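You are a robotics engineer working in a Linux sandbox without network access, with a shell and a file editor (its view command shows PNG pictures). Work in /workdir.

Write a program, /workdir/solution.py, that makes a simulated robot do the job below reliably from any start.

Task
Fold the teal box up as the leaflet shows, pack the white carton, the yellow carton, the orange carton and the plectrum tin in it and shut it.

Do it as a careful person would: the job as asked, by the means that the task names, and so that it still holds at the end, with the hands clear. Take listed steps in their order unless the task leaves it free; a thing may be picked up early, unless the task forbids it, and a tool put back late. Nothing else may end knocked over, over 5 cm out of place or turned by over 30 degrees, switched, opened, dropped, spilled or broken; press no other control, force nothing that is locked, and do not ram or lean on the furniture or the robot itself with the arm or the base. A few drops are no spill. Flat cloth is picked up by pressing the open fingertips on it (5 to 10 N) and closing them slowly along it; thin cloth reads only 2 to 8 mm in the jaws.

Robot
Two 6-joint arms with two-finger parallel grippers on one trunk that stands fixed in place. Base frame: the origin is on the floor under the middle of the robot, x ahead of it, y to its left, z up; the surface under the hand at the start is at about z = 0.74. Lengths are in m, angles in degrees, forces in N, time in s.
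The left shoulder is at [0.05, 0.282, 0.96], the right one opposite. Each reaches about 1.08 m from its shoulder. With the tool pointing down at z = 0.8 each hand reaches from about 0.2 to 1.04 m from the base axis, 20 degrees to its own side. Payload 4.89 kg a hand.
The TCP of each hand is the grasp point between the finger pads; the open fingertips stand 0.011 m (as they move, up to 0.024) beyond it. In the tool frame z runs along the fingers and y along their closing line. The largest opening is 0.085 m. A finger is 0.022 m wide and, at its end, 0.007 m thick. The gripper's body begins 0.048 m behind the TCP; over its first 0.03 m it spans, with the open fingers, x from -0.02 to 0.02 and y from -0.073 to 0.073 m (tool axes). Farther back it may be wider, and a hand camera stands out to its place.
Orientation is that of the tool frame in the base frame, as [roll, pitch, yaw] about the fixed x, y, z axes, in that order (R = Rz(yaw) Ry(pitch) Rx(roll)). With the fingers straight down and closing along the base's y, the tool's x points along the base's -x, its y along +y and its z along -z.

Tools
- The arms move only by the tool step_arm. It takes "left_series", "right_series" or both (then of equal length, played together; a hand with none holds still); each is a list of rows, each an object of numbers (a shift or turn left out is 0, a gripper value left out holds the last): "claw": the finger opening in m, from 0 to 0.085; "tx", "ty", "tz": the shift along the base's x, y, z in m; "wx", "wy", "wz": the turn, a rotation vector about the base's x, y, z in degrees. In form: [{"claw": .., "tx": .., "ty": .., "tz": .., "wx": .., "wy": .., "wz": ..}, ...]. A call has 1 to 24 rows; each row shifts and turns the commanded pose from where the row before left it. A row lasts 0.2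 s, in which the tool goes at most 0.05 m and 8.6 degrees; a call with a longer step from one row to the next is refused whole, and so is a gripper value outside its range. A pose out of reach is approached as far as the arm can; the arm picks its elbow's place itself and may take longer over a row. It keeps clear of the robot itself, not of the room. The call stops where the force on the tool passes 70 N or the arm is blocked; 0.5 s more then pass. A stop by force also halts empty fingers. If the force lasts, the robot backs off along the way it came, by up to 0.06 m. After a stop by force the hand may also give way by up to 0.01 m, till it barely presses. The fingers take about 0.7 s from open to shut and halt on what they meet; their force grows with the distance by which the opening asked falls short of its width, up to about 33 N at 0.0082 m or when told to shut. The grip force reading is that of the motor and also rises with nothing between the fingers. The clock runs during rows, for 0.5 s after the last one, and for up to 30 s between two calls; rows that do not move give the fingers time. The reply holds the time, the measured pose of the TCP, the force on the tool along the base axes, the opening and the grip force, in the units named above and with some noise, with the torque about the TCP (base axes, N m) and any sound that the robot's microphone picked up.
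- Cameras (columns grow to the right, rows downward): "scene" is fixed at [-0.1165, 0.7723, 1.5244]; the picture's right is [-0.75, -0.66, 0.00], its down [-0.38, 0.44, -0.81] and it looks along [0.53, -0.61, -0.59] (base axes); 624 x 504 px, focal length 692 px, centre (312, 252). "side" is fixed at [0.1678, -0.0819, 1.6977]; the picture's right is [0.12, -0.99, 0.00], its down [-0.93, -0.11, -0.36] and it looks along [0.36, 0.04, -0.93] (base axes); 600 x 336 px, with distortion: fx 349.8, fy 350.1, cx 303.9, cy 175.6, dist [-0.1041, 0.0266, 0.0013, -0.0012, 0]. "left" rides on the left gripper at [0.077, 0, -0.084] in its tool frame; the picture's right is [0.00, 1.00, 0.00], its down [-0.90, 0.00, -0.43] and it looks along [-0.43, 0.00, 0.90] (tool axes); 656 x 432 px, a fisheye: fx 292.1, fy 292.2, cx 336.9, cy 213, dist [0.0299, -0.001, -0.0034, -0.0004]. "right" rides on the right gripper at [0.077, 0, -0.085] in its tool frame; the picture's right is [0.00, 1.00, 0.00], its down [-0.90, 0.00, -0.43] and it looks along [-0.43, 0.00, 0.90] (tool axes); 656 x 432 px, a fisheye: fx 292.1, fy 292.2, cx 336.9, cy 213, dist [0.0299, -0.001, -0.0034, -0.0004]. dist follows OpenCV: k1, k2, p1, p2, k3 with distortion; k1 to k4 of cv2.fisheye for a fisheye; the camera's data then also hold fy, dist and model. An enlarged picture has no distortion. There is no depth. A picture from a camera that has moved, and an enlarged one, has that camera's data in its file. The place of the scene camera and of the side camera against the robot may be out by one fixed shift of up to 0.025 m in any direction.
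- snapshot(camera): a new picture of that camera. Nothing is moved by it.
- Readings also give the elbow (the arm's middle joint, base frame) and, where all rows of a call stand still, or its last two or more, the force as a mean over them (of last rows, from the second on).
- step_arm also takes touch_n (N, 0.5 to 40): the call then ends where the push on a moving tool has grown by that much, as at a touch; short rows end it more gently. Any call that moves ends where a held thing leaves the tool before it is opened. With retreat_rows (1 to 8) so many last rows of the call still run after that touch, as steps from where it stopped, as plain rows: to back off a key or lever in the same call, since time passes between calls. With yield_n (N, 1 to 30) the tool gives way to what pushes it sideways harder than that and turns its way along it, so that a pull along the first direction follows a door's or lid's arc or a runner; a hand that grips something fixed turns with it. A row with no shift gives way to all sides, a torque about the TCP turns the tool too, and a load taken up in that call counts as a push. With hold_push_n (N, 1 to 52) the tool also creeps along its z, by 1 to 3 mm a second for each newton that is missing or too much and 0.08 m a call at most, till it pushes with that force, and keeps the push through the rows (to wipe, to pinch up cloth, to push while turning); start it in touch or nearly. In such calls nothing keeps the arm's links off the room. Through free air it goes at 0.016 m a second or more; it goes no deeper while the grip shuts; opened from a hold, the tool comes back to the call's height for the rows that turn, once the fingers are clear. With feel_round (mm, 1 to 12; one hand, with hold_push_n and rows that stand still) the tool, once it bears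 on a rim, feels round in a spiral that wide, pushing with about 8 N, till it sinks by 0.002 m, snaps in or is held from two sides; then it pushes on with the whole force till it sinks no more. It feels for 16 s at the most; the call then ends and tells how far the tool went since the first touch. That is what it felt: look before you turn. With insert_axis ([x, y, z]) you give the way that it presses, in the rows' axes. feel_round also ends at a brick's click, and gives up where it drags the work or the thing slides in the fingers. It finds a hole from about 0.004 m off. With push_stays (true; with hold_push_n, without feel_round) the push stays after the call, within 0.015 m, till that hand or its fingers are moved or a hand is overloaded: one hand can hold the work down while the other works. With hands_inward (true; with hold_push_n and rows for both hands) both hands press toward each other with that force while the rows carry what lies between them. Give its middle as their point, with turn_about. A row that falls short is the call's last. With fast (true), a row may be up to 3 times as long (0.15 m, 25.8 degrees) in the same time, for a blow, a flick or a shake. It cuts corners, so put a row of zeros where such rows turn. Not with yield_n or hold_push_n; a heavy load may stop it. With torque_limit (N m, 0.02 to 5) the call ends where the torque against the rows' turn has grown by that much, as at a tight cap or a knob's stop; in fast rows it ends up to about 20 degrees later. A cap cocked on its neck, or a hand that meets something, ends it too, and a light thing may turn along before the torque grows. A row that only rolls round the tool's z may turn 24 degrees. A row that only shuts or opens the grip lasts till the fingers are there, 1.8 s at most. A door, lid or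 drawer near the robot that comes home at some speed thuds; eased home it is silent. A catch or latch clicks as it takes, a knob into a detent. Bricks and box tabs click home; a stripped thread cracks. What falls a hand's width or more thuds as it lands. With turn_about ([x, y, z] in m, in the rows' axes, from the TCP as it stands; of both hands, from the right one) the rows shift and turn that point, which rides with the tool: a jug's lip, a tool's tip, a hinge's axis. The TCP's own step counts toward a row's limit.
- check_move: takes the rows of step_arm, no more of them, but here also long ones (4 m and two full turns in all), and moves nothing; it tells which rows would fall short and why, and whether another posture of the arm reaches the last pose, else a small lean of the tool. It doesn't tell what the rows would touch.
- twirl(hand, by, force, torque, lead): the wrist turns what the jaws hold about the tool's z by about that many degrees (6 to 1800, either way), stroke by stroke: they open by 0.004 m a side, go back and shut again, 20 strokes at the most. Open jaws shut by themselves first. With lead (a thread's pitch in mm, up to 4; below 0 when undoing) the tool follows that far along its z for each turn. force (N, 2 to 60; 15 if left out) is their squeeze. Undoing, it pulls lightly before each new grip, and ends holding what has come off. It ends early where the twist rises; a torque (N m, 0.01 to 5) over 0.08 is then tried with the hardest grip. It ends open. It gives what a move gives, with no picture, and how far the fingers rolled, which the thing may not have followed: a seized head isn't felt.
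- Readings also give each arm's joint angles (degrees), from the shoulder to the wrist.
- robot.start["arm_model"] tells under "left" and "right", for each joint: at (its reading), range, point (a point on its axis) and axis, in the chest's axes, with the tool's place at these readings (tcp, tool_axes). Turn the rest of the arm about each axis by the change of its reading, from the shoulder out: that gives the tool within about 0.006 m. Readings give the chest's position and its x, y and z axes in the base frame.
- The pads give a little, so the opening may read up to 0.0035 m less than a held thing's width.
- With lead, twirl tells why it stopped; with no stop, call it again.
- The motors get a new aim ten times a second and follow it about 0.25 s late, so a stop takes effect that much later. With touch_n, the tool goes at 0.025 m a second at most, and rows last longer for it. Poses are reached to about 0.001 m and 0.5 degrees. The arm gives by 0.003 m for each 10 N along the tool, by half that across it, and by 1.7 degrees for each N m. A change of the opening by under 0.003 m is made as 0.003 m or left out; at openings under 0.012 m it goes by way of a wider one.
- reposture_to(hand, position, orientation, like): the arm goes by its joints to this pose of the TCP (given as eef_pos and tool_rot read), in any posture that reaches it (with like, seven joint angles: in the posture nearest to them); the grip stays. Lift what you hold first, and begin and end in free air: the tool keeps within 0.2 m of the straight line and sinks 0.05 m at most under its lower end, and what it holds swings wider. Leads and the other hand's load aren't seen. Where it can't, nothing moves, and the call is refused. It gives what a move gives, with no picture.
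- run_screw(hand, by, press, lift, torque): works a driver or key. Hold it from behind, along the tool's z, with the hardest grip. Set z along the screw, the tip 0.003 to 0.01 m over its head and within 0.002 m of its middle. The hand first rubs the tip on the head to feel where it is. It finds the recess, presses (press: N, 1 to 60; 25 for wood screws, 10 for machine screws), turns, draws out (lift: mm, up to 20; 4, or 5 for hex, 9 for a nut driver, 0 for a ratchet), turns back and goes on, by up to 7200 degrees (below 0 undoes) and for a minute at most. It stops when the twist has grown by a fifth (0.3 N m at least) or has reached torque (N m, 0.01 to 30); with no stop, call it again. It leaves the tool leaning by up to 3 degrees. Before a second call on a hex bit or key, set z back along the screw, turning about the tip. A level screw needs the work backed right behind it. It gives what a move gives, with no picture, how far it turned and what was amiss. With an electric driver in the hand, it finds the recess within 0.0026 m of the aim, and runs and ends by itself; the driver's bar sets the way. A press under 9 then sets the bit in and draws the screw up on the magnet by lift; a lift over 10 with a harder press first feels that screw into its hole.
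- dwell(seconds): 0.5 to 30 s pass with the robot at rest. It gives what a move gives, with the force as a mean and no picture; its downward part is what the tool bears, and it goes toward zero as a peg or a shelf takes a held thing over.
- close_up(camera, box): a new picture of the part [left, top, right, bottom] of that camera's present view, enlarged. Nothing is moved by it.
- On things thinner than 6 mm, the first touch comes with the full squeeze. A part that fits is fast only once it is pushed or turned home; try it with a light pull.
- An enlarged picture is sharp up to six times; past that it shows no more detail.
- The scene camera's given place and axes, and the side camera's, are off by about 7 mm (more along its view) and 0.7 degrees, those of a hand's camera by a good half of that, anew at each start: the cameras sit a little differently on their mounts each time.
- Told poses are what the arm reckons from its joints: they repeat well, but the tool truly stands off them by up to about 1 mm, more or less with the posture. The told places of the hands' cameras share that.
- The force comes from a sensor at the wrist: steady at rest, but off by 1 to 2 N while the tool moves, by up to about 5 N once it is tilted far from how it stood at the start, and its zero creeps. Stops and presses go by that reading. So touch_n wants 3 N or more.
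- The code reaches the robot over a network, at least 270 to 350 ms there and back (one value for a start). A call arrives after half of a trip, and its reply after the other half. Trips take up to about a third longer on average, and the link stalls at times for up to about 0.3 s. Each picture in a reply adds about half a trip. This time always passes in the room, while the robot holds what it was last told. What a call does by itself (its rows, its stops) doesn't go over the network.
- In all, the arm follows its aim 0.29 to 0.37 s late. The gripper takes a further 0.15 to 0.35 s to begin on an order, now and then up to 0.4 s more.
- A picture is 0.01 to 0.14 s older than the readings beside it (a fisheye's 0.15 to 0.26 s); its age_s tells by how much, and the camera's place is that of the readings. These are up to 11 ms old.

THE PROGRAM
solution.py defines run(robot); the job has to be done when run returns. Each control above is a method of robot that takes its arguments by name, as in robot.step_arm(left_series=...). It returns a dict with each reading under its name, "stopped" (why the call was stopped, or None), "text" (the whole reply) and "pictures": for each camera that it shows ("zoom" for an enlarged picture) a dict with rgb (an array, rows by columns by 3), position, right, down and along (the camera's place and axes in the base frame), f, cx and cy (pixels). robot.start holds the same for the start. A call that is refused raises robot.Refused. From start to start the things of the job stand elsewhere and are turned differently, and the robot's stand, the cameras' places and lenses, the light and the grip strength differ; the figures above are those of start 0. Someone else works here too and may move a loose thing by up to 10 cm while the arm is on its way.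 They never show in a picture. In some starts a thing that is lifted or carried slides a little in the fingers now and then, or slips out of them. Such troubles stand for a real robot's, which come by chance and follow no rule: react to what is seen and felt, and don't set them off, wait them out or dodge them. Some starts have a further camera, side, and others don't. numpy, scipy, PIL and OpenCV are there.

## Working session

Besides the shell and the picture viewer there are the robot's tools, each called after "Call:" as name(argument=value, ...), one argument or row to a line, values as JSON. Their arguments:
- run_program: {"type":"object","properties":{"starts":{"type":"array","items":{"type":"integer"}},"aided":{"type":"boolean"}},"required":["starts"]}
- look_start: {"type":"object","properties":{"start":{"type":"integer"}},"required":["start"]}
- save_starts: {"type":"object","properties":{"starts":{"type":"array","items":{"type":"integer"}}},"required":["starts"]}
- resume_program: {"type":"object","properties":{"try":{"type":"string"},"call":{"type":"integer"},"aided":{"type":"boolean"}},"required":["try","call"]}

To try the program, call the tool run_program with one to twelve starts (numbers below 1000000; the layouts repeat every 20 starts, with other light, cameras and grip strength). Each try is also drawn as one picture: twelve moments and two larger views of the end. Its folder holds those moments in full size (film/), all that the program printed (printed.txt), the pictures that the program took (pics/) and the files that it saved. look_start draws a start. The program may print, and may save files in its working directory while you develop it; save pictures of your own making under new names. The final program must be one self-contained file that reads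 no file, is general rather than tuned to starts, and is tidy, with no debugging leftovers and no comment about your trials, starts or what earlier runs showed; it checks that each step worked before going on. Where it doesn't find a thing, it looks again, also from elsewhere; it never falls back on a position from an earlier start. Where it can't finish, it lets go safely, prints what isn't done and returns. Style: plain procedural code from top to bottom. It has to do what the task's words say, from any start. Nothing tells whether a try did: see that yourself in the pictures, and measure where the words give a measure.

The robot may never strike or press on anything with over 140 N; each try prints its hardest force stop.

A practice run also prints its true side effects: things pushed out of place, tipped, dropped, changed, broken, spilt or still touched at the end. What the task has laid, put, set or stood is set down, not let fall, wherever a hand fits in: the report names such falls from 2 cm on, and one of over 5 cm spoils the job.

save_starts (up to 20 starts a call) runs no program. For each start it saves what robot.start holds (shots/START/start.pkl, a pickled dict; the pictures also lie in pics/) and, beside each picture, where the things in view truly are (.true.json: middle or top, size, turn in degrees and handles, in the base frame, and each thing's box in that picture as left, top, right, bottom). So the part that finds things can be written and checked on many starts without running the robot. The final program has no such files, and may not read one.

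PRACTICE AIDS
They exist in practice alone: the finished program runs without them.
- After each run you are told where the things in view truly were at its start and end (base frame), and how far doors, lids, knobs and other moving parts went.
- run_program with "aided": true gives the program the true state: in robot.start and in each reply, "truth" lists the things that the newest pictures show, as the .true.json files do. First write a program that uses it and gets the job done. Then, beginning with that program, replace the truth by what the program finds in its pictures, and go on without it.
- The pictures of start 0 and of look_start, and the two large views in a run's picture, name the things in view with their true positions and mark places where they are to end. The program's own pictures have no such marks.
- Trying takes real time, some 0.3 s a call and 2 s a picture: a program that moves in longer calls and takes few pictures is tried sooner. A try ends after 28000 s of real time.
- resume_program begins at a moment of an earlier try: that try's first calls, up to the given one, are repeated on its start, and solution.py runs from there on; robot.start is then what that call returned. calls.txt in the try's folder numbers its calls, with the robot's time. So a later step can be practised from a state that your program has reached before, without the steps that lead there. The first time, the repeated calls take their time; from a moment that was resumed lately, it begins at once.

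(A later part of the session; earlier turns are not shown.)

Call:
resume_program(
  try="040_start20",
  call=35,
  aided=true,
)

```text
start 20: the program ran to its end; ended at 356 s after 152 calls; force stops 0; side effects: none; picture: runs/050_start20/film.png
truly, at the start (base frame, m): teal box middle [0.498, 0.055, 0.742], turned -99.0 degrees; white carton middle [0.418, 0.225, 0.75], turned 33.0 degrees; teal box inside top [0.5, 0.055, 0.743], turned -99.0 degrees; yellow carton middle [0.521, 0.242, 0.75], turned -2.0 degrees; orange carton middle [0.574, -0.253, 0.75], turned 80.0 degrees; plectrum tin middle [0.453, -0.338, 0.748], turned 120.0 degrees; teal box left lid wing middle [0.673, 0.132, 0.742], turned to 0.0 degrees (shut 90.0, open 0.0); teal box left back ear middle [0.596, 0.155, 0.742], turned to 0.0 degrees (shut 90.0, open 0.0); teal box left side middle [0.516, 0.168, 0.742], turned to -0.0 degrees (shut 90.0, open 0.0); teal box right back ear middle [0.56, -0.07, 0.742], turned to 0.0 degrees (shut 90.0, open 0.0); teal box right lid wing middle [0.641, -0.072, 0.742], turned to 0.0 degrees (shut 90.0, open 0.0); teal box lid middle [0.654, 0.03, 0.742], turned to 0.0 degrees (shut 90.0, open 0.0); teal box back wall middle [0.579, 0.043, 0.742], turned to 0.0 degrees (shut 90.0, open 0.0); teal box left front ear middle [0.433, 0.181, 0.742], turned to -0.0 degrees (shut 90.0, open 0.0); teal box lid flap middle [0.726, 0.019, 0.741], turned to 0.0 degrees (shut 90.0, open 0.0); teal box right side middle [0.48, -0.057, 0.742], turned to -0.0 degrees (shut 90.0, open 0.0)
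truly, at the end (base frame, m): teal box middle [0.524, 0.006, 0.742], turned -87.0 degrees; white carton middle [0.378, 0.25, 0.75], turned 0.0 degrees; teal box inside top [0.525, 0.006, 0.743], turned -87.0 degrees; yellow carton middle [0.521, 0.242, 0.75], turned -2.0 degrees; orange carton middle [0.574, -0.253, 0.75], turned 80.0 degrees; plectrum tin middle [0.453, -0.338, 0.748], turned 120.0 degrees; teal box left side middle [0.518, 0.098, 0.764], turned to 89.0 degrees (shut 90.0, open 0.0); teal box left back ear middle [0.592, 0.119, 0.764], turned to -40.6 degrees (shut 90.0, open 0.0); teal box right side middle [0.529, -0.086, 0.764], turned to 89.0 degrees (shut 90.0, open 0.0); teal box right back ear middle [0.604, -0.098, 0.764], turned to -40.7 degrees (shut 90.0, open 0.0); teal box right front ear middle [0.471, -0.06, 0.765], turned to 89.6 degrees (shut 90.0, open 0.0); teal box left front ear middle [0.464, 0.066, 0.765], turned to 89.6 degrees (shut 90.0, open 0.0); teal box left lid wing middle [0.678, 0.118, 0.742], turned to 0.1 degrees (shut 90.0, open 0.0); teal box wall top middle [0.468, 0.003, 0.787], turned to 79.1 degrees (shut 90.0, open 0.0); teal box inner wall middle [0.471, 0.003, 0.766], turned to 99.8 degrees (shut 90.0, open 0.0); teal box front wall middle [0.464, 0.003, 0.764], turned to 89.5 degrees (shut 90.0, open 0.0)
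truly, parts that move: teal box left lid wing turns from 90 (shut) to 0 (open) degrees: 0 at the start, 0 to 0.1 on the way, 0.1 at the end; teal box left back ear turns from 90 (shut) to 0 (open) degrees: 0 at the start, -77.4 to 0 on the way, -40.6 at the end; teal box left side turns from 90 (shut) to 0 (open) degrees: -0 at the start, -0 to 160.4 on the way, 89 at the end; teal box right back ear turns from 90 (shut) to 0 (open) degrees: 0 at the start, -76.8 to 0.1 on the way, -40.7 at the end; teal box right lid wing turns from 90 (shut) to 0 (open) degrees: 0 at the start, 0 to 0.2 on the way, 0.2 at the end; teal box lid turns from 90 (shut) to 0 (open) degrees: 0 at the start, 0 to 0 on the way, 0 at the end; teal box back wall turns from 90 (shut) to 0 (open) degrees: 0 at the start, 0 to 0 on the way, -0 at the end; teal box left front ear turns from 90 (shut) to 0 (open) degrees: -0 at the start, -77.5 to 152.5 on the way, 89.6 at the end
The job is not done: x
```

```bash
cd /workdir && grep "BOX conf\|==\|bend\|<>\|roll_front<\|fold_ear<insist" runs/050_start20/log.txt | cut -c1-175 | sed 's/ t=[0-9.]*//; s/roll_front<insist//'
```

```text
== 3 fold the right side
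#63 bend<crease r [44.2  0.5 15.2] err [2.3 0.4 6.7] F [ 7.1 -4.7 17.8] o 37.4 | hold [-7.  -1.8 30. ] 
#64 <> x=520.0 yaw=-90.0 RS=160.2 RBE=-76.8 RFE=-76.8
#65 bend<crease r [110.3  -0.   77.8] err [ 0.5 -0.1 -0.3] F [-0.2  0.   0.1] o 35.6 | hold [-6.7 -1.4 30. ] 
#67 BOX confirm<fold_side [520.3   0.2 -90. ] moved [ 0.5  0.1 -0.1] err [ 0.3 -0.8  0. ] RS=92 RBE=-42
== 4 fold the left side
#79 bend<crease l [-44.1   0.4  15.2] err [-2.3  0.3  6.5] F [-7.3 -2.7 18.2] o 38.5 | hold [ 4.6 -2.  29. ] 
#80 <> x=520.0 yaw=-90.0 LS=160.4 RS=91.6 LBE=-77.4 LFE=-77.5 RBE=-41.5 RFE=-41.4
#81 bend<crease l [-110.3   -0.2   77.2] err [-0.5 -0.3 -1. ] F [-0.   0.2 -0.5] o 36.4 | hold [ 4.6 -1.7 29.2] 
#83 BOX confirm<fold_side [521.5   0.7 -89.8] moved [ 0.6 -0.5  0.2] err [ 1.5 -0.3  0.2] LS=92 LBE=-42 RS=92 RFE=-41 RBE=-42
== 5 fold the left front ear
#89 fold_ear<insist l [-94.6 -94.8  22.9] err [-0.8 -0.8 -0.6] F [-0.  -0.1 -0.4] o 76.3 | hold [-1.2 -2.4 31.7] 
#90 fold_ear<insist l [-94.4 -95.1  22.8] err [-0.7 -1.  -0.5] F [ 2.1 -1.   0.8] o 3.2 | hold [-0.6 -2.1 31.8] 
#92 fold_ear<insist l [-78.6 -22.9  26.3] err [-0.3 -0.9  0.3] F [ 6.1 -2.1  1.2] o 2.9 | hold [-2.5 -2.2 31.4] 
#93 fold_ear<insist l [-55.3 -56.3  24.5] err [-1.1 -0.3 -0.4] F [ 0.3 -0.2 -0.3] o 24.1 | hold [-2.9 -1.9 31. ] 
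#94 fold_ear<insist l [-58.1 -57.1  92.2] err [-1.5 -1.1 -0.6] F [ 0.1 -0.3 -0.7] o 24.1 | hold [-2.2 -1.7 30.8] 
#96 BOX confirm<fold_ear [521.5   1.9 -89.9] moved [ 0.4  0.8 -0. ] err [ 0.5 -0.1  0.1] LS=88 LFE=87 LBE=-41 RS=92 RFE=-41 RBE=-41
== 6 fold the right front ear
#101 fold_ear<insist r [ 94.2 -93.1  23. ] err [ 0.3  0.9 -0.6] F [ 0.5 -0.   0.4] o 76.7 | hold [-1.7 -4.9 31.8] 
#102 fold_ear<insist r [ 93.9 -93.5  23. ] err [ 0.1  0.5 -0.3] F [-0.4 -1.6  0.9] o 2.9 | hold [-1.8 -4.1 31.6] 
#104 fold_ear<insist r [ 77.8 -20.8  26.2] err [-0.6  1.3  0.2] F [-4.4 -2.1  2.1] o 3.2 | hold [ 0.2 -2.4 30.4] 
#105 fold_ear<insist r [ 54.9 -54.   24.5] err [ 0.7  2.1 -0.4] F [-0.  -0.1  0.1] o 24.1 | hold [ 0.3 -2.1 30.3] 
#106 fold_ear<insist r [ 57.8 -54.4  92.6] err [ 1.2  1.7 -0.2] F [0.  0.2 0. ] o 24.1 | hold [ 0.4 -2.  30. ] 
#108 BOX confirm<fold_ear [521.1   0.3 -89.6] moved [ 0.7 -1.   0.2] err [ 0.1 -0.7  0.4] LS=88 LFE=87 LBE=-41 RS=89 RFE=87 RBE=-41
== 7 crease the inner wall
#119 bend<crease r [ 16.1 -87.5  37.7] err [ 1.  -2.1 -0.9] F [-0.7 -5.  -0.8] o 36.7 | hold [-1.5  6.6 29.2] 
#120 <> x=522.0 y=2.0 yaw=-89.0 LFE=86.8 inner=58.1 ledge=38.5 RFE=86.8 LS=87.4 RS=88.5 LBE=-40.6 RBE=-40.7
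#121 bend<crease r [  16.2 -127.2   78.3] err [1.2 0.6 0.2] F [ 0.5  0.4 -0.3] o 36.0 | hold [-0.2 10.  27.7] 
#123 BOX confirm<start_roll [525.    4.3 -87. ] moved [4.1 3.4 2.6] err [-0.  -0.7  0. ] ledge=23(17) inner=23(29) LS=87 LFE=87 LBE=-41 RS=88 RFE=87 RBE=-41
== 8 raise the front wall
#133 BOX confirm<raise_front [523.7   5.4 -86.9] moved [-0.   0.3 -0. ] err [-0.3 -0.6  0.1] front=37 ledge=18 inner=25 LS=87 LFE=87 LBE=-41 RS=88 RFE=87 RBE=-41
== 9 roll the front wall
#136  r [  32.5 -123.6   48.8] err [1.5 0.3 0. ] F [ 0.7 -0.   0.7] o 0.0 | hold [ 1.7 -0.2 31.9] 
#137  r [  32.4 -102.5   56.6] err [1.4 1.1 0.6] F [ 1.  -2.   1.5] o 0.0 | hold [ 0.9 -0.1 31.9] 
#138 <> x=524.0 y=6.0 yaw=-87.0 inner=28.7 ledge=18.0 LBE=-40.6 LS=87.4 RFE=86.8 front=47.8 LFE=86.8
#139  r [ 32.4 -84.8  64.4] err [ 1.4  0.8 -0.4] F [ 0.6 -1.4  0.6] o 0.0 | hold [ 1.2 -0.4 31.8] 
#140 <> x=524.0 y=6.0 yaw=-87.0 inner=30.2 ledge=19.8 LBE=-40.6 LS=87.4 RFE=87.2 front=63.8 LFE=86.8
#141  r [ 32.2 -71.5  67. ] err [1.4 0.6 0.9] F [ 0.2 -2.   0.5] o 0.0 | hold [ 1.5  0.1 31. ] 
#142 <> x=524.0 y=6.0 yaw=-87.0 inner=34.8 ledge=23.5 LBE=-40.6 LS=87.3 RFE=88.1 front=73.4 RS=88.2 LFE=87.8
#143  r [ 32.8 -62.3  65.6] err [1.9 0.7 1.4] F [-2.2 -2.4  3.3] o 0.0 | hold [ 1.6 -0.9 32.3] 
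#144 <> x=524.0 y=6.0 yaw=-87.0 inner=41.3 ledge=28.6 LBE=-40.6 RFE=88.6 LS=87.3 front=79.0 RS=88.2 LFE=88.4
#145  r [ 32.8 -55.7  62.5] err [2.  1.6 1.7] F [-2.4 -2.1  6.9] o 0.0 | hold [ 1.3 -0.4 31.9] 
#146 <> x=524.0 y=6.0 yaw=-87.0 inner=47.8 ledge=33.4 LBE=-40.6 RFE=89.0 LS=87.3 front=82.9 RS=88.2 LFE=88.9
#147  r [ 32.7 -50.7  59.3] err [1.8 1.9 2.6] F [-3.2 -1.   7.5] o 0.0 | hold [ 1.5 -0.1 31.6] 
#148 <> x=524.0 y=6.0 yaw=-87.0 inner=51.8 ledge=36.5 LBE=-40.6 RFE=89.4 LS=87.3 front=87.3 RS=88.2 LFE=89.3
#149  r [ 32.8 -47.1  57.2] err [2.  0.3 4.7] F [-0.5 -7.6 14.7] o 0.0 | hold [ 0.8  3.9 32.1] 
#150 <> x=524.0 y=6.0 yaw=-87.0 inner=51.9 ledge=39.0 LBE=-40.6 RFE=90.1 LS=87.3 front=90.6 RS=88.2 LFE=90.1
#151  r [ 32.8 -39.3  46.4] err [2.  1.4 1.2] F [-1.9 -1.8  5.7] o 0.0 | hold [ 0.1  1.  30.8] 
#152 <> x=524.0 y=6.0 yaw=-87.0 inner=55.2 ledge=58.7 RFE=90.1 LBE=-40.6 front=90.6 LS=87.8 RS=88.2 LFE=90.5
#154  l [-31.9 -46.6  35.9] err [ 0.  -0.7  0.2] F [-0.3 -0.2  0.2] o 55.4 
#155 <> x=524.0 y=6.0 yaw=-87.0 ledge=59.6 LFE=89.9 inner=52.3 front=90.4 RFE=89.8 RS=88.2 LS=87.9 RBE=-40.7 LBE=-40.6
#156  l [-31.3 -41.5  26.4] err [0.6 0.6 0.8] F [-0.4 -0.1  3. ] o 40.0 
#157 <> x=524.0 y=6.0 yaw=-87.0 LFE=90.0 ledge=69.6 inner=53.8 front=90.5 RFE=90.0 RS=88.3 LS=88.3 RBE=-40.7 LBE=-40.6
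#158  r [ 57.  -53.5  70.5] err [2.1 1.5 0.5] F [0.  0.2 0.5] o 0.0 
#159 <> x=524.0 y=6.0 yaw=-87.0 LFE=89.8 ledge=70.0 inner=53.7 front=90.3 RFE=89.8 LS=88.3 RS=88.3 LBE=-40.6 RBE=-40.7
#161  l [-32.3 -47.4  18.5] err [-0.3 -0.   1.2] F [0.6 1.2 2.4] o 28.8 
#162 <> x=525.0 y=6.0 yaw=-87.0 LFE=89.4 ledge=82.6 inner=66.6 front=87.5 RFE=89.4 LS=88.8 RS=88.8 LBE=-40.6 RBE=-40.7
#163  l [-31.9 -49.8  15.4] err [0.2 0.1 0.8] F [-0.3  0.3  2.3] o 24.1 
#164 <> x=523.0 y=5.0 yaw=-87.0 LFE=89.5 ledge=84.4 inner=72.8 front=88.4 RFE=89.5 LS=88.8 RS=88.8 LBE=-40.6 RBE=-40.7
#165  l [-32.  -52.1  14.5] err [0.  0.7 2.4] F [1.5 2.  4.7] o 18.7 
#166 <> x=524.0 y=6.0 yaw=-87.0 LFE=89.5 ledge=83.4 inner=81.7 front=88.5 RFE=89.5 LS=89.0 RS=89.0 LBE=-40.6 RBE=-40.7
#167  l [-32.  -54.5  14.5] err [-0.1  1.6  3.8] F [-0.6  3.2 10. ] o 13.7 
#168 <> x=524.0 y=6.0 yaw=-87.0 LFE=89.6 ledge=72.0 inner=101.4 front=89.2 RFE=89.6 LS=89.0 RS=89.0 LBE=-40.6 RBE=-40.7
#169  l [-32.5 -55.6  13.9] err [-0.5  0.6  3.2] F [0.3 0.9 8.8] o 9.4 
#170 <> x=524.0 y=6.0 yaw=-87.0 LFE=89.6 ledge=71.8 inner=108.4 front=89.9 RFE=89.6 LS=89.0 RS=89.0 LBE=-40.6 RBE=-40.7
#171  r [ 56.8 -53.4  54.9] err [1.9 1.6 0.9] F [ 0.3 -0.4  1.1] o 0.0 
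#172 <> x=524.0 y=6.0 yaw=-87.0 LFE=89.6 ledge=72.0 inner=108.2 front=89.9 RFE=89.6 LS=89.0 RS=89.0 RBE=-40.7 LBE=-40.6
#173  r [ 56.6 -53.4  50.8] err [1.7 1.6 0.8] F [ 0.2 -0.5  0.8] o 0.0 
#174 <> x=524.0 y=6.0 yaw=-87.0 LFE=89.6 ledge=72.0 inner=108.2 front=89.9 RFE=89.6 LS=89.0 RS=89.0 RBE=-40.7 LBE=-40.6
#175  r [ 56.9 -53.5  50.3] err [2.  1.5 3.3] F [ 0.1 -1.   5.7] o 0.0 
#176 <> x=524.0 y=6.0 yaw=-87.0 LFE=89.6 ledge=72.1 inner=108.1 front=89.9 RFE=89.6 LS=89.0 RS=89.0 RBE=-40.7 LBE=-40.6
#177  r [ 56.9 -53.4  49.9] err [2.1 1.6 5.9] F [ 0.6 -2.4 12.2] o 0.0 
#178 <> x=524.0 y=6.0 yaw=-87.0 LFE=89.6 ledge=72.2 inner=108.0 front=90.0 RFE=89.6 RS=89.0 LS=89.0 RBE=-40.7 LBE=-40.6
#179  r [ 56.8 -53.   49.8] err [2.  1.9 8.8] F [ 1.2 -4.  19.3] o 0.0 
#180 <> x=524.0 y=6.0 yaw=-87.0 LFE=89.7 ledge=74.0 inner=106.3 front=90.1 RFE=89.7 RS=89.0 LS=89.0 RBE=-40.7 LBE=-40.6
#181  r [ 56.8 -52.8  48.9] err [ 2.   2.1 10.9] F [ 1.9 -5.4 25.8] o 0.0 heard: click, click
#182 <> x=524.0 y=6.0 yaw=-87.0 LFE=89.8 ledge=79.7 inner=100.8 front=90.3 RFE=89.8 RS=89.0 LS=89.0 RBE=-40.7 LBE=-40.6
#183  r [ 56.8 -53.8  70.7] err [1.8 1.2 0.7] F [-0.5 -0.1  0.5] o 0.0 
#184  l [-32.9 -55.7  13.7] err [-0.7  0.4  2.2] F [ 0.   0.4 -0.8] o 30.2 
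#185 <> x=524.0 y=6.0 yaw=-87.0 LFE=89.6 ledge=79.1 inner=99.8 front=89.5 RFE=89.6 LS=89.0 RS=89.0 LBE=-40.6 RBE=-40.7
```

```bash
cd /workdir; ls; ls dev; wc -l dev/*.py; cat dev/core.py
```

```text
dev
pics
runs
shots
solution.py
start0
core.py
dbg.py
dry.py
e1.py
e2.py
e3.py
fold.py
job.py
last.sh
lay.py
lib0.py
mk.py
mk.sh
mont.py
old
see.py
t1.py
t2.py
t3.py
t4.py
t5.py
t6.py
things.py
track.py
util.py
vw.py
  183 dev/core.py
   97 dev/dbg.py
  130 dev/dry.py
   30 dev/e1.py
   38 dev/e2.py
   22 dev/e3.py
  310 dev/fold.py
  252 dev/job.py
   14 dev/lay.py
   80 dev/lib0.py
   24 dev/mk.py
   15 dev/mont.py
  177 dev/see.py
   17 dev/t1.py
   35 dev/t2.py
   17 dev/t3.py
   19 dev/t4.py
   17 dev/t5.py
   17 dev/t6.py
   84 dev/things.py
   52 dev/track.py
   29 dev/util.py
   29 dev/vw.py
 1688 total
"""Folds the teal box, packs the three cartons and the plectrum tin in it and shuts it.

Lengths are in mm and angles in degrees. The box frame has its origin on the table under the middle of the
box's floor, y toward the lid and x to the right. A waypoint is (place of the TCP, rotation, opening).
"""
import re

import cv2
import numpy as np
from scipy.spatial.transform import Rotation as Rot

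HANDS = ("left", "right")
UP = np.array([0.0, 0.0, 1.0])
S = {}


class Snag(Exception):
    """A move or a look went wrong; the step can be tried again."""


class GiveUp(Exception):
    """A step keeps failing."""


# ---------------------------------------------------------------- frames and moves

def cosd(a):
    return np.cos(np.radians(a))


def sind(a):
    return np.sin(np.radians(a))


def wrapped(a, period=360):
    return (a + period / 2) % period - period / 2


def heading(a):
    return np.array([cosd(a), sind(a), 0.0])


def turned(a):
    return Rot.from_euler("z", a, degrees=True)


def other(hand):
    return "left" if hand == "right" else "right"


def side_of(hand):
    return 1 if hand == "right" else -1


def outward(hand):
    return 0 if hand == "right" else 180


def world(p):
    box = S["box"]
    return turned(box["yaw"]).apply(p) + [box["x"], box["y"], box["z"]]


def local(p):
    return turned(-S["box"]["yaw"]).apply(p - world([0, 0, 0]))


def measured(hand):
    return 1000 * np.array(S["reply"][hand + "_eef_pos"]), Rot.from_euler("xyz", S["reply"][hand + "_tool_rot"], degrees=True)


def force(hand):
    return np.array(S["reply"].get(hand + "_mean force", S["reply"][hand + "_ft_force"]), float)


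def gap(hand):
    return 1000 * S["reply"][hand + "_opening"]


def finger_length(opening):
    """How far the fingertips stand beyond the TCP."""
    return np.sqrt(57.15 ** 2 - (opening / 2 - 5.2) ** 2) - 32.9


def fingertips(hand):
    p, R = measured(hand)
    return p + R.apply([0, 0, finger_length(gap(hand))])


def attitude(camera, lean=0.0, toward=0.0, sideways=0.0):
    """Fingers down with the camera at that heading; then the top of the hand is leant over."""
    x = heading(camera)
    upright = Rot.from_matrix(np.column_stack([x, np.cross(-UP, x), -UP]))
    return Rot.from_rotvec(lean * heading(toward + 90), degrees=True) * Rot.from_rotvec([0, sideways, 0], degrees=True) * upright


def spot(p, R, opening=0.0, finger=0):
    """Waypoint with the inner corner of one fingertip (finger = +-1), or the middle of both, at p."""
    return np.array(p, float) - R.apply([0, finger * opening / 2, finger_length(opening)]), R, opening


def tip(p, R, opening=0.0, finger=0):
    """The same, given in the box frame."""
    return spot(world(p), turned(S["box"]["yaw"]) * R, opening, finger)


def shifted(hand, shift):
    p, R, opening = S["aim"][hand]
    return p + np.array(shift, float), R, opening


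def above(point, height):
    p, R, opening = point
    return p + UP * max(0.0, S["box"]["z"] + height - (p + R.apply([0, 0, finger_length(opening)]))[2]), R, opening


def risen(hand, height=75):
    return above(S["aim"][hand], height)


def slowly(step, point):
    return point + (step,)


def wrist_angle(hand, R):
    """Heading of a hand's camera, counted within the range through which the wrist can turn."""
    x, middle = R.apply([1, 0, 0]), 180 + 30 * side_of(hand)
    return middle + wrapped(np.degrees(np.arctan2(x[1], x[0])) - middle)


def rows_of(paths, step, turn):
    """Cuts the hands' paths into equally many poses, no more than step and turn apart."""
    poses = {hand: [S["aim"][hand]] for hand in paths}
    for points in zip(*paths.values()):
        legs, n = [], 1
        for hand, point in zip(paths, points):
            p, R, _ = poses[hand][-1]
            swing = wrist_angle(hand, point[1]) - wrist_angle(hand, R)
            tilt = (turned(-swing) * point[1] * R.inv()).as_rotvec(degrees=True)
            legs.append((hand, p, R, point, swing, tilt))
            n = max(n, np.linalg.norm(point[0] - p) / (point[3:] or [step])[0], np.linalg.norm(tilt + swing * UP) / turn)
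        for k in np.linspace(0, 1, 1 + int(np.ceil(n - 1e-6)))[1:]:
            for hand, p, R, point, swing, tilt in legs:
                poses[hand].append((p + k * (point[0] - p), turned(k * swing) * Rot.from_rotvec(k * tilt, degrees=True) * R, point[2]))
    return poses


def move(paths, step=40.0, turn=8.0, still=0, loaded=False, **options):
    """Runs the hands along their waypoints. True if a touch ended the move."""
    poses = {hand: p[1:] + p[-1:] * still for hand, p in rows_of(paths, step, turn).items()}
    done, total = 0, len(poses[next(iter(paths))])
    while done < total:
        series = {hand + "_series": [] for hand in paths}
        for hand in paths:
            for p, R, opening in poses[hand][done:done + 24]:
                p0, R0, opening0 = S["aim"][hand]
                numbers = np.r_[(p - p0) / 1000, (R * R0.inv()).as_rotvec(degrees=True)].tolist()
                claw = {"claw": float(opening) / 1000} if opening != opening0 else {}
                series[hand + "_series"].append(dict(zip(("tx", "ty", "tz", "wx", "wy", "wz"), numbers), **claw))
                S["aim"][hand] = p, R, opening
        S["reply"] = S["robot"].step_arm(**series, **options)
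        stop = S["reply"]["stopped"] or ("out of reach" if "out of reach" in S["reply"]["text"] else None)
        if not stop:
            done += 24
            continue
        row = re.search(r"row (\d+)", stop)
        done = min(total, done + (int(row.group(1)) if row else 1)) - 1
        for hand in paths:
            S["aim"][hand] = measured(hand) + (poses[hand][done][2],)
            S["holding"].pop(hand, None)
        if "as much as was asked" in stop:
            return True
        if loaded or "left the tool" not in stop:
            raise Snag(stop)
        done = 1 + min(range(max(0, done - 6), done + 1), key=lambda i: sum(np.linalg.norm(poses[h][i][0] - S["aim"][h][0]) for h in paths))
    for hand in set(S["holding"]) & set(paths):
        del S["holding"][hand]
        S["aim"][hand] = (measured(hand)[0] + 0.4 * UP,) + S["aim"][hand][1:]
    return False


def go(hand, *points, **options):
    return move({hand: points}, **options)
```

```bash
cd /workdir; cat dev/fold.py
```

```text
# ---------------------------------------------------------------- holding and shifting the box

def retire(hand, ahead=30):
    """Lifts a hand to its place beside the box, from where its camera overlooks it."""
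    s = side_of(hand)
    go(hand, risen(hand), spot(world([0, 0, 0]) + [ahead, -150 * s, 160], attitude(-90 * s, 20, -90 * s), 60))


def stand_aside(hand):
    go(hand, risen(hand), spot(world([0, 0, 0]) + [-20, -270 * side_of(hand), 190], attitude(180), 36))


def press_on(hand, point, against=None, push=30):
    """Sets the fingertips on the box and leaves them pressing. The push leans a little against the coming pull."""
    axis = -UP - [0.15, 0, 0] + (0 if against is None else 0.15 * heading(against + S["box"]["yaw"]))
    near = (point[0] + 12 * UP,) + point[1:]
    go(hand, risen(hand), above(near, 80), near, slowly(5, (point[0] + UP,) + point[1:]))
    go(hand, S["aim"][hand], still=4, hold_push_n=push, push_stays=True, insert_axis=axis.tolist())
    S["aim"][hand] = shifted(hand, 0.45 * push * axis)


def hold(hand, x, y, against=None, opening=60, camera=None, lean=20, watch=30):
    """Holds the card down with one hand, and sights the box afresh with the other."""
    settle()
    retire(other(hand), watch)
    if S["holding"].get(hand) != (x, y):
        R = attitude(outward(hand) if camera is None else camera, lean, outward(hand))
        press_on(hand, tip([x, y, 3 + 9 * sind(lean)], R, opening), against)
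        S["holding"][hand] = x, y
    sight_box(other(hand))
    if np.linalg.norm(local(fingertips(hand)) - [x, y, 5]) > 10:
        raise Snag("the holding fingers are not where they belong")


def slide_path(box, station):
    """Poses (x, y, yaw) that take the box to a station; it turns where it stays clear of the leaflet."""
    turn = wrapped(station[2] - box["yaw"])
    keys = [(box["x"], box["y"], box["yaw"], 0), (*station[:2], box["yaw"] + turn, 0)]
    keys = np.array([(x - 45 * sind(yaw), y + 45 * cosd(yaw), yaw) for x, y, yaw, _ in keys])
    if abs(turn) > 40:
        x = min(keys[1, 0], S["table"]["leaflet"] - 245)
        keys = np.array([keys[0], (x, keys[1, 1], keys[0, 2]), (x, *keys[1, 1:]), keys[1]])
    middles = np.vstack([np.linspace(a, b, 2 + int(np.abs((b - a) / [10, 10, 3]).max())) for a, b in zip(keys, keys[1:])])
    return [(x + 45 * sind(yaw), y - 45 * cosd(yaw), yaw) for x, y, yaw in middles]


def settle():
    """Takes the box to its station by its right side: pinched if that stands, under two spread fingertips if it lies."""
    for _ in range(4):
        box, station = S["box"], S["station"]
        if station is None or 10 < box["right side"] < 60:
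            return
        turn = wrapped(station[2] - box["yaw"])
        if np.hypot(box["x"] - station[0], box["y"] - station[1]) < 10 and abs(turn) < 4:
            return
        if box["right side"] < 60:
            R, x, z, wide, shut = attitude(0 if turn > -60 else 180), 114, -5, 76, 76
        else:
            R, x, z, wide, shut = attitude(-90), 91.5 + 35 * cosd(box["right side"]), 28, 36, 0
        stand_aside("left")
        go("right", risen("right"), tip([x, 0, 80], R, wide), tip([x, 0, z + 20], R, wide), slowly(4, tip([x, 0, z], R, wide)))
        go("right", tip([x, 0, z], R, shut), still=1)
        path = []
        for pose in slide_path(box, station):
            box.update(zip(("x", "y", "yaw"), pose))
            path.append(tip([x, 0, z], R, shut))
        go("right", *path)
        go("right", tip([x, 0, max(z, 5)], R, wide), step=2, still=2)
        retire("right")
        sight_box("right")
    raise Snag("the box does not slide to its place")


# ---------------------------------------------------------------- folding

def confirm(hand, name, least, watch=30):
    retire(hand, watch)
    sight_box(hand, name)
    if S["box"][name] < least:
        raise Snag(f"the {name} stands at {S['box'][name]:.0f} degrees only")


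def pushed_back(hand, out):
    return force(hand) @ heading(out + S["box"]["yaw"])


def edge_finger(hinge, out, camera):
    """Gives waypoints for the outer finger of half-open jaws: so far out from a hinge, so high."""
    R = attitude(camera, 10, out)
    finger = np.sign(R.apply([0, 1, 0]) @ heading(out))
    return lambda u, z: tip(np.array([*hinge, 0.0]) + u * heading(out) + z * UP, R, 36, finger)


def prise(hand, at, out, length, angle):
    """Catches the free edge of a flat panel with one pad and swings it up; it then stays ajar."""
    go(hand, above(at(length + 7, 0), 75), at(length + 7, 5))
    if not go(hand, at(length + 7, -4), step=2, touch_n=4):
        raise Snag("no table under the finger")
    z = S["aim"][hand][0][2] - at(length + 7, 0)[0][2] - 0.7
    r = length - 7
    go(hand, at(length + 2, z), at(r, z), step=4)
    for _ in range(3):
        missing = 14 + S["attempt"] - pushed_back(hand, out)
        if missing < 2:
            break
        r -= missing / 2.5
        go(hand, at(r, z))
    go(hand, *[at(r * cosd(a), z + (r + 1.5) * sind(a)) for a in np.linspace(0, angle, 10)[1:]], step=8)
    if pushed_back(hand, out) < 2.5:
        raise Snag("the edge of the card got away")
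    go(hand, at(length + 7, (r + 1.5) * sind(angle)), step=10)


def bend(hand, at, length, angle, seconds):
    """Gets under a panel that stands ajar and bends it over; card springs back by about two fifths."""
    r = 0.72 * length
    under = [at(length + 7, 50), at(length + 7, 4), at(length - 1, 4), at(0.82 * length, 0.3 * length), at(0.6 * length, 0.5 * length), at(0.3 * length, 0.58 * length)]
    over = [at(r * cosd(a) + 1.5 * sind(a), 1.5 + r * sind(a) - 1.5 * cosd(a)) for a in np.linspace(90, angle, 5)]
    go(hand, *under[int(local(fingertips(hand))[2] < 50):], *over, step=10, still=5 * seconds)
    go(hand, at(-0.3 * length, 0.8 * length), at(0.3 * length, 0.9 * length), at(0.8 * length, length + 10), at(0.8 * length, 75), step=20)


def crease(hand, name, hinge, camera, length, angle, seconds=0, ajar=45):
    out = PANELS[name][2]
    at = edge_finger(hinge, out, camera)
    if S["box"][name] < 15:
        prise(hand, at, out, length, ajar)
    bend(hand, at, length, angle, seconds)


def fold_side(hand):
    s, name = side_of(hand), hand + " side"
    hold(other(hand), -40 * s, 0, outward(hand))
    crease(hand, name, (91.5 * s, 0), -90, 45, 176, 3)
    S["box"][name] = 83
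    confirm(hand, name, 72)


def fold_ear(hand, end):
    """Pinches an ear and turns it round into the box. The side is kept leaning out, so the ear clears the creases."""
    s, name, e = side_of(hand), f"{hand} {end} ear", -1 if end == "front" else 1

    def pinch(side, angle, opening, height=22):
        up = np.array([s * cosd(side), 0, sind(side)])
        along = cosd(angle) * np.array([0, e, 0]) + sind(angle) * np.cross(up, [0, s, 0])
        R = Rot.from_matrix(np.column_stack([-along, np.cross(up, along), -up]))
        return tip([91.5 * s, 56 * e, 1.5] + height * up + 38 * along, R, opening)

    hold(other(hand), -38 * s, 0, opening=0)
    first = max(0, S["box"][name])
    wide = 30 if first > 10 else 76
    go(hand, pinch(84, first, wide, 90), pinch(84, first, wide, 55), slowly(12, pinch(84, first, wide)))
    go(hand, pinch(84, first, 0), still=1)
    if gap(hand) < 1:
        raise Snag("the ear is not between the fingers")
    go(hand, *[pinch(80, a, 0) for a in np.linspace(first, 153, 21)], still=10)
    go(hand, *[pinch(80, a, 0) for a in np.linspace(153, 90, 9)[1:]], pinch(88, 90, 0), pinch(88, 90, 24), still=2)
    go(hand, pinch(88, 90, 24, 90), step=20)
    S["box"][name] = 85
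    confirm(hand, name, 65)


def start_roll():
    """Creases the inner wall, which then stands up as a handle for the front wall."""
    hold("left", -42, -88, -90, opening=0, camera=-90, lean=22)
    crease("right", "inner", (15, -107.5), 0, 47.5, 100, ajar=55)
    S["box"].update(ledge=27, inner=27)
    confirm("right", "inner", 16)


def ray(a):
    """The way a panel points that lay toward the front and has been swung up by a."""
    return np.array([0, -cosd(a), sind(a)])


def raise_front():
    def pinch(wall, slope, opening, r=22):
        return tip(np.array([15, -59, 1.5]) + 45.2 * ray(wall) + r * ray(slope), attitude(0, 90 - slope, -90), opening)

    hold("left", -48, 55, -90)
    go("right", above(pinch(0, 70, 70, 75), 110), pinch(0, 70, 70, 75), pinch(0, 70, 70))
    go("right", pinch(0, 70, 0), still=2)
    if gap("right") < 1:
        raise Snag("the inner wall is not between the fingers")
    go("right", *[pinch(a, 70 + 0.42 * a, 0) for a in np.linspace(0, 78, 7)[1:]], step=6)
    go("right", pinch(62, 96, 0), pinch(45, 85, 0), pinch(45, 85, 70), pinch(45, 85, 70, 70), step=15)
    S["box"].update(front=40, ledge=25, inner=25)
    confirm("right", "front", 30)


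def on_inner_wall(x, wall, roll, r, off=0):
    """A point on the back of the inner wall and its normal, with the front wall at wall and rolled in by roll."""
    normal = ray(wall + roll - 90)
    return np.array([x, -59, 1.5]) + 45.2 * ray(wall) + 6.7 * ray(wall + roll / 2) + r * ray(wall + roll) + (1.5 + off) * normal, normal


def roll_front():
    """One hand stands the front wall up and tips the inner wall over; the other squeezes the two together."""
    def push(wall, roll, lean=0, r=28, off=0):
        (p, normal), R = on_inner_wall(32, wall, roll, r, off), attitude(-90, lean, -90, 12)
        across = R.apply([1, 0, 0])
        return tip(p + 5 * normal + 6 * across * np.clip(6 * across @ normal, -1, 1) + R.apply([0, 0, 5]), R)

    def straddle(roll, lean, slack=1):
        p, R = on_inner_wall(-32, 90, roll, 36)[0], attitude(180, lean, -90, -15)
        return tip(p, R, (p[1] + 60.5 + slack) / cosd(lean), np.sign(R.apply([0, 1, 0])[1]))

    hold("left", -48, 55, -90)
    first = push(40, 40, 12, 22, off=12)
    go("right", above(first, 125), above(first, 90), first)
    go("right", push(45, 48, 12, 22), push(60, 55, 8, 22), push(75, 58, 4, 24), push(90, 60, 0, 26), step=9)
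    go("right", push(90, 75), push(90, 90), push(90, 105), push(90, 118), step=5)
    first = straddle(112, 18, 12)
    go("left", risen("left"), (first[0] + 50 * UP,) + first[1:], (first[0] + 6 * UP,) + first[1:])
    go("left", straddle(115, 18, 3), straddle(125, 14), step=4, still=2)
    go("right", shifted("right", [10, 0, 25]), shifted("right", [10, -60, 60]))
    for points in ([straddle(138, 8), straddle(150, 3)], [straddle(160, 0)], [straddle(170, 0)], [straddle(180, 0)]):
        go("left", *points, step=3, still=2)
    go("left", S["aim"]["left"][:2] + (0,), still=4)
    squeezed = gap("left")
    go("left", S["aim"]["left"][:2] + (30,), still=4)
    if not 6 < squeezed < 13:
        raise Snag("the inner wall has not rolled in")
    S["box"].update({name: 90 for name in PANELS if "side" in name or "front" in name}, ledge=80, inner=100)


def lock_front():
    """Presses on top of the rolled wall till its tabs click into the floor."""
    stand_aside("right")
    retire("left")
    sight_box("left")
    for x in (-45, 45):
        go("left", risen("left", 65), tip([x, -55, 65], attitude(-90)), still=1)
        go("left", tip([x, -55, 52], attitude(-90)), slowly(3, tip([x, -55, 38], attitude(-90))), still=2)
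    S["box"].update(ledge=90, inner=90)
    retire("left")
    sight_box("left")


def fold_wing(hand):
    s, name = side_of(hand), hand + " wing"
    hold(other(hand), -45 * s, 160, outward(hand), watch=110)
    crease(hand, name, (87 * s, 173), -90, 38, 168, 2)
    S["box"][name] = 95
    confirm(hand, name, 85, 110)


def fold_flap():
    """The flap is bent less than square: its spring against the front wall is what keeps the lid shut."""
    hold("left", -45, 160, 90, lean=24, watch=110)
    crease("right", "flap", (42, 212), 0, 36.5, 126)
    S["box"]["flap"] = 65
    confirm("right", "flap", 50, 110)


def raise_back():
    """Lifts lid and back wall by a wing; they then stay half up."""
    def pinch(wall, opening, depth=14):
        return tip(np.array([86, 59, 1.5]) + 103 * ray(180 - wall) + depth * ray(90 - wall), attitude(-90, wall - 30, -90), opening)

    hold("left", -35, -22, opening=0, camera=-90, lean=15, watch=110)
    go("right", pinch(0, 36, 75), pinch(0, 36))
    go("right", pinch(0, 0), still=1)
    if gap("right") < 1:
        raise Snag("the wing is not between the fingers")
    go("right", *[pinch(a, 0) for a in np.linspace(0, 88, 12)[1:]], step=12, still=10)
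    go("right", *[pinch(a, 0) for a in np.linspace(88, 52, 6)[1:]], step=12)
    go("right", pinch(52, 36), still=1)
    go("right", pinch(52, 36, 75))
    S["box"]["back"] = 41
    confirm("right", "back", 30)


def shut_lid():
    """The rear finger swings the lid over while the front finger tucks the flap in behind the front wall."""
    def rear(p, lean, opening):
        R = attitude(0, lean, -90)
        return tip(p, R, opening, np.sign(R.apply([0, 1, 0])[1]))

    def behind(wall, off=0):
        return rear([30, 60.5 + 153 * cosd(wall) + off, 153 * sind(wall) - 14], 0, 80)

    def on_lid(angle, r):
        return np.array([30, 60, 46.5]) + r * ray(90 - angle) + 1.5 * ray(180 - angle)

    def tuck(angle, flap):
        p = on_lid(angle, 72)
        d = p - (on_lid(angle, 108) - 1.5 * ray(180 - angle) + 23 * ray(90 - angle - flap) + 1.5 * ray(180 - angle - flap))
        return rear(p, np.degrees(np.arctan2(d[2], d[1])), np.linalg.norm(d))

    retire("right")
    sight_box("right")
    press_on("left", tip([-58, -59, 51], attitude(-90, 20, -90, -24)), push=25)
    S["holding"]["left"] = -58, -59
    sight_box("right")
    first = behind(36, 12)
    go("right", risen("right", 160), above(first, 160), first)
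    go("right", *[behind(a) for a in (40, 50, 60, 70, 80)], step=12)
    go("right", *[rear(on_lid(a, r), 0, 80) for a, r in ((10, 88), (25, 82), (40, 76), (55, 72))], step=10)
    go("right", tuck(56, 60), still=2, step=5)
    go("right", tuck(57, 75), tuck(59, 90), tuck(62, 102), step=2, still=2)
    go("right", tuck(68, 102), tuck(74, 101), step=3)
    go("right", rear(on_lid(75, 72), 10, 50), rear(on_lid(76, 72), 3, 62), rear(on_lid(77, 72), 0, 75), step=2, still=1)
    go("right", rear(on_lid(85, 74), 0, 75), rear(on_lid(92, 76), 0, 75), step=4, still=3)
    stand_aside("left")
    go("right", risen("right", 110), step=10, still=5)
    S["box"].update(back=90, lid=90, flap=88)
    confirm("right", "lid", 84)
```

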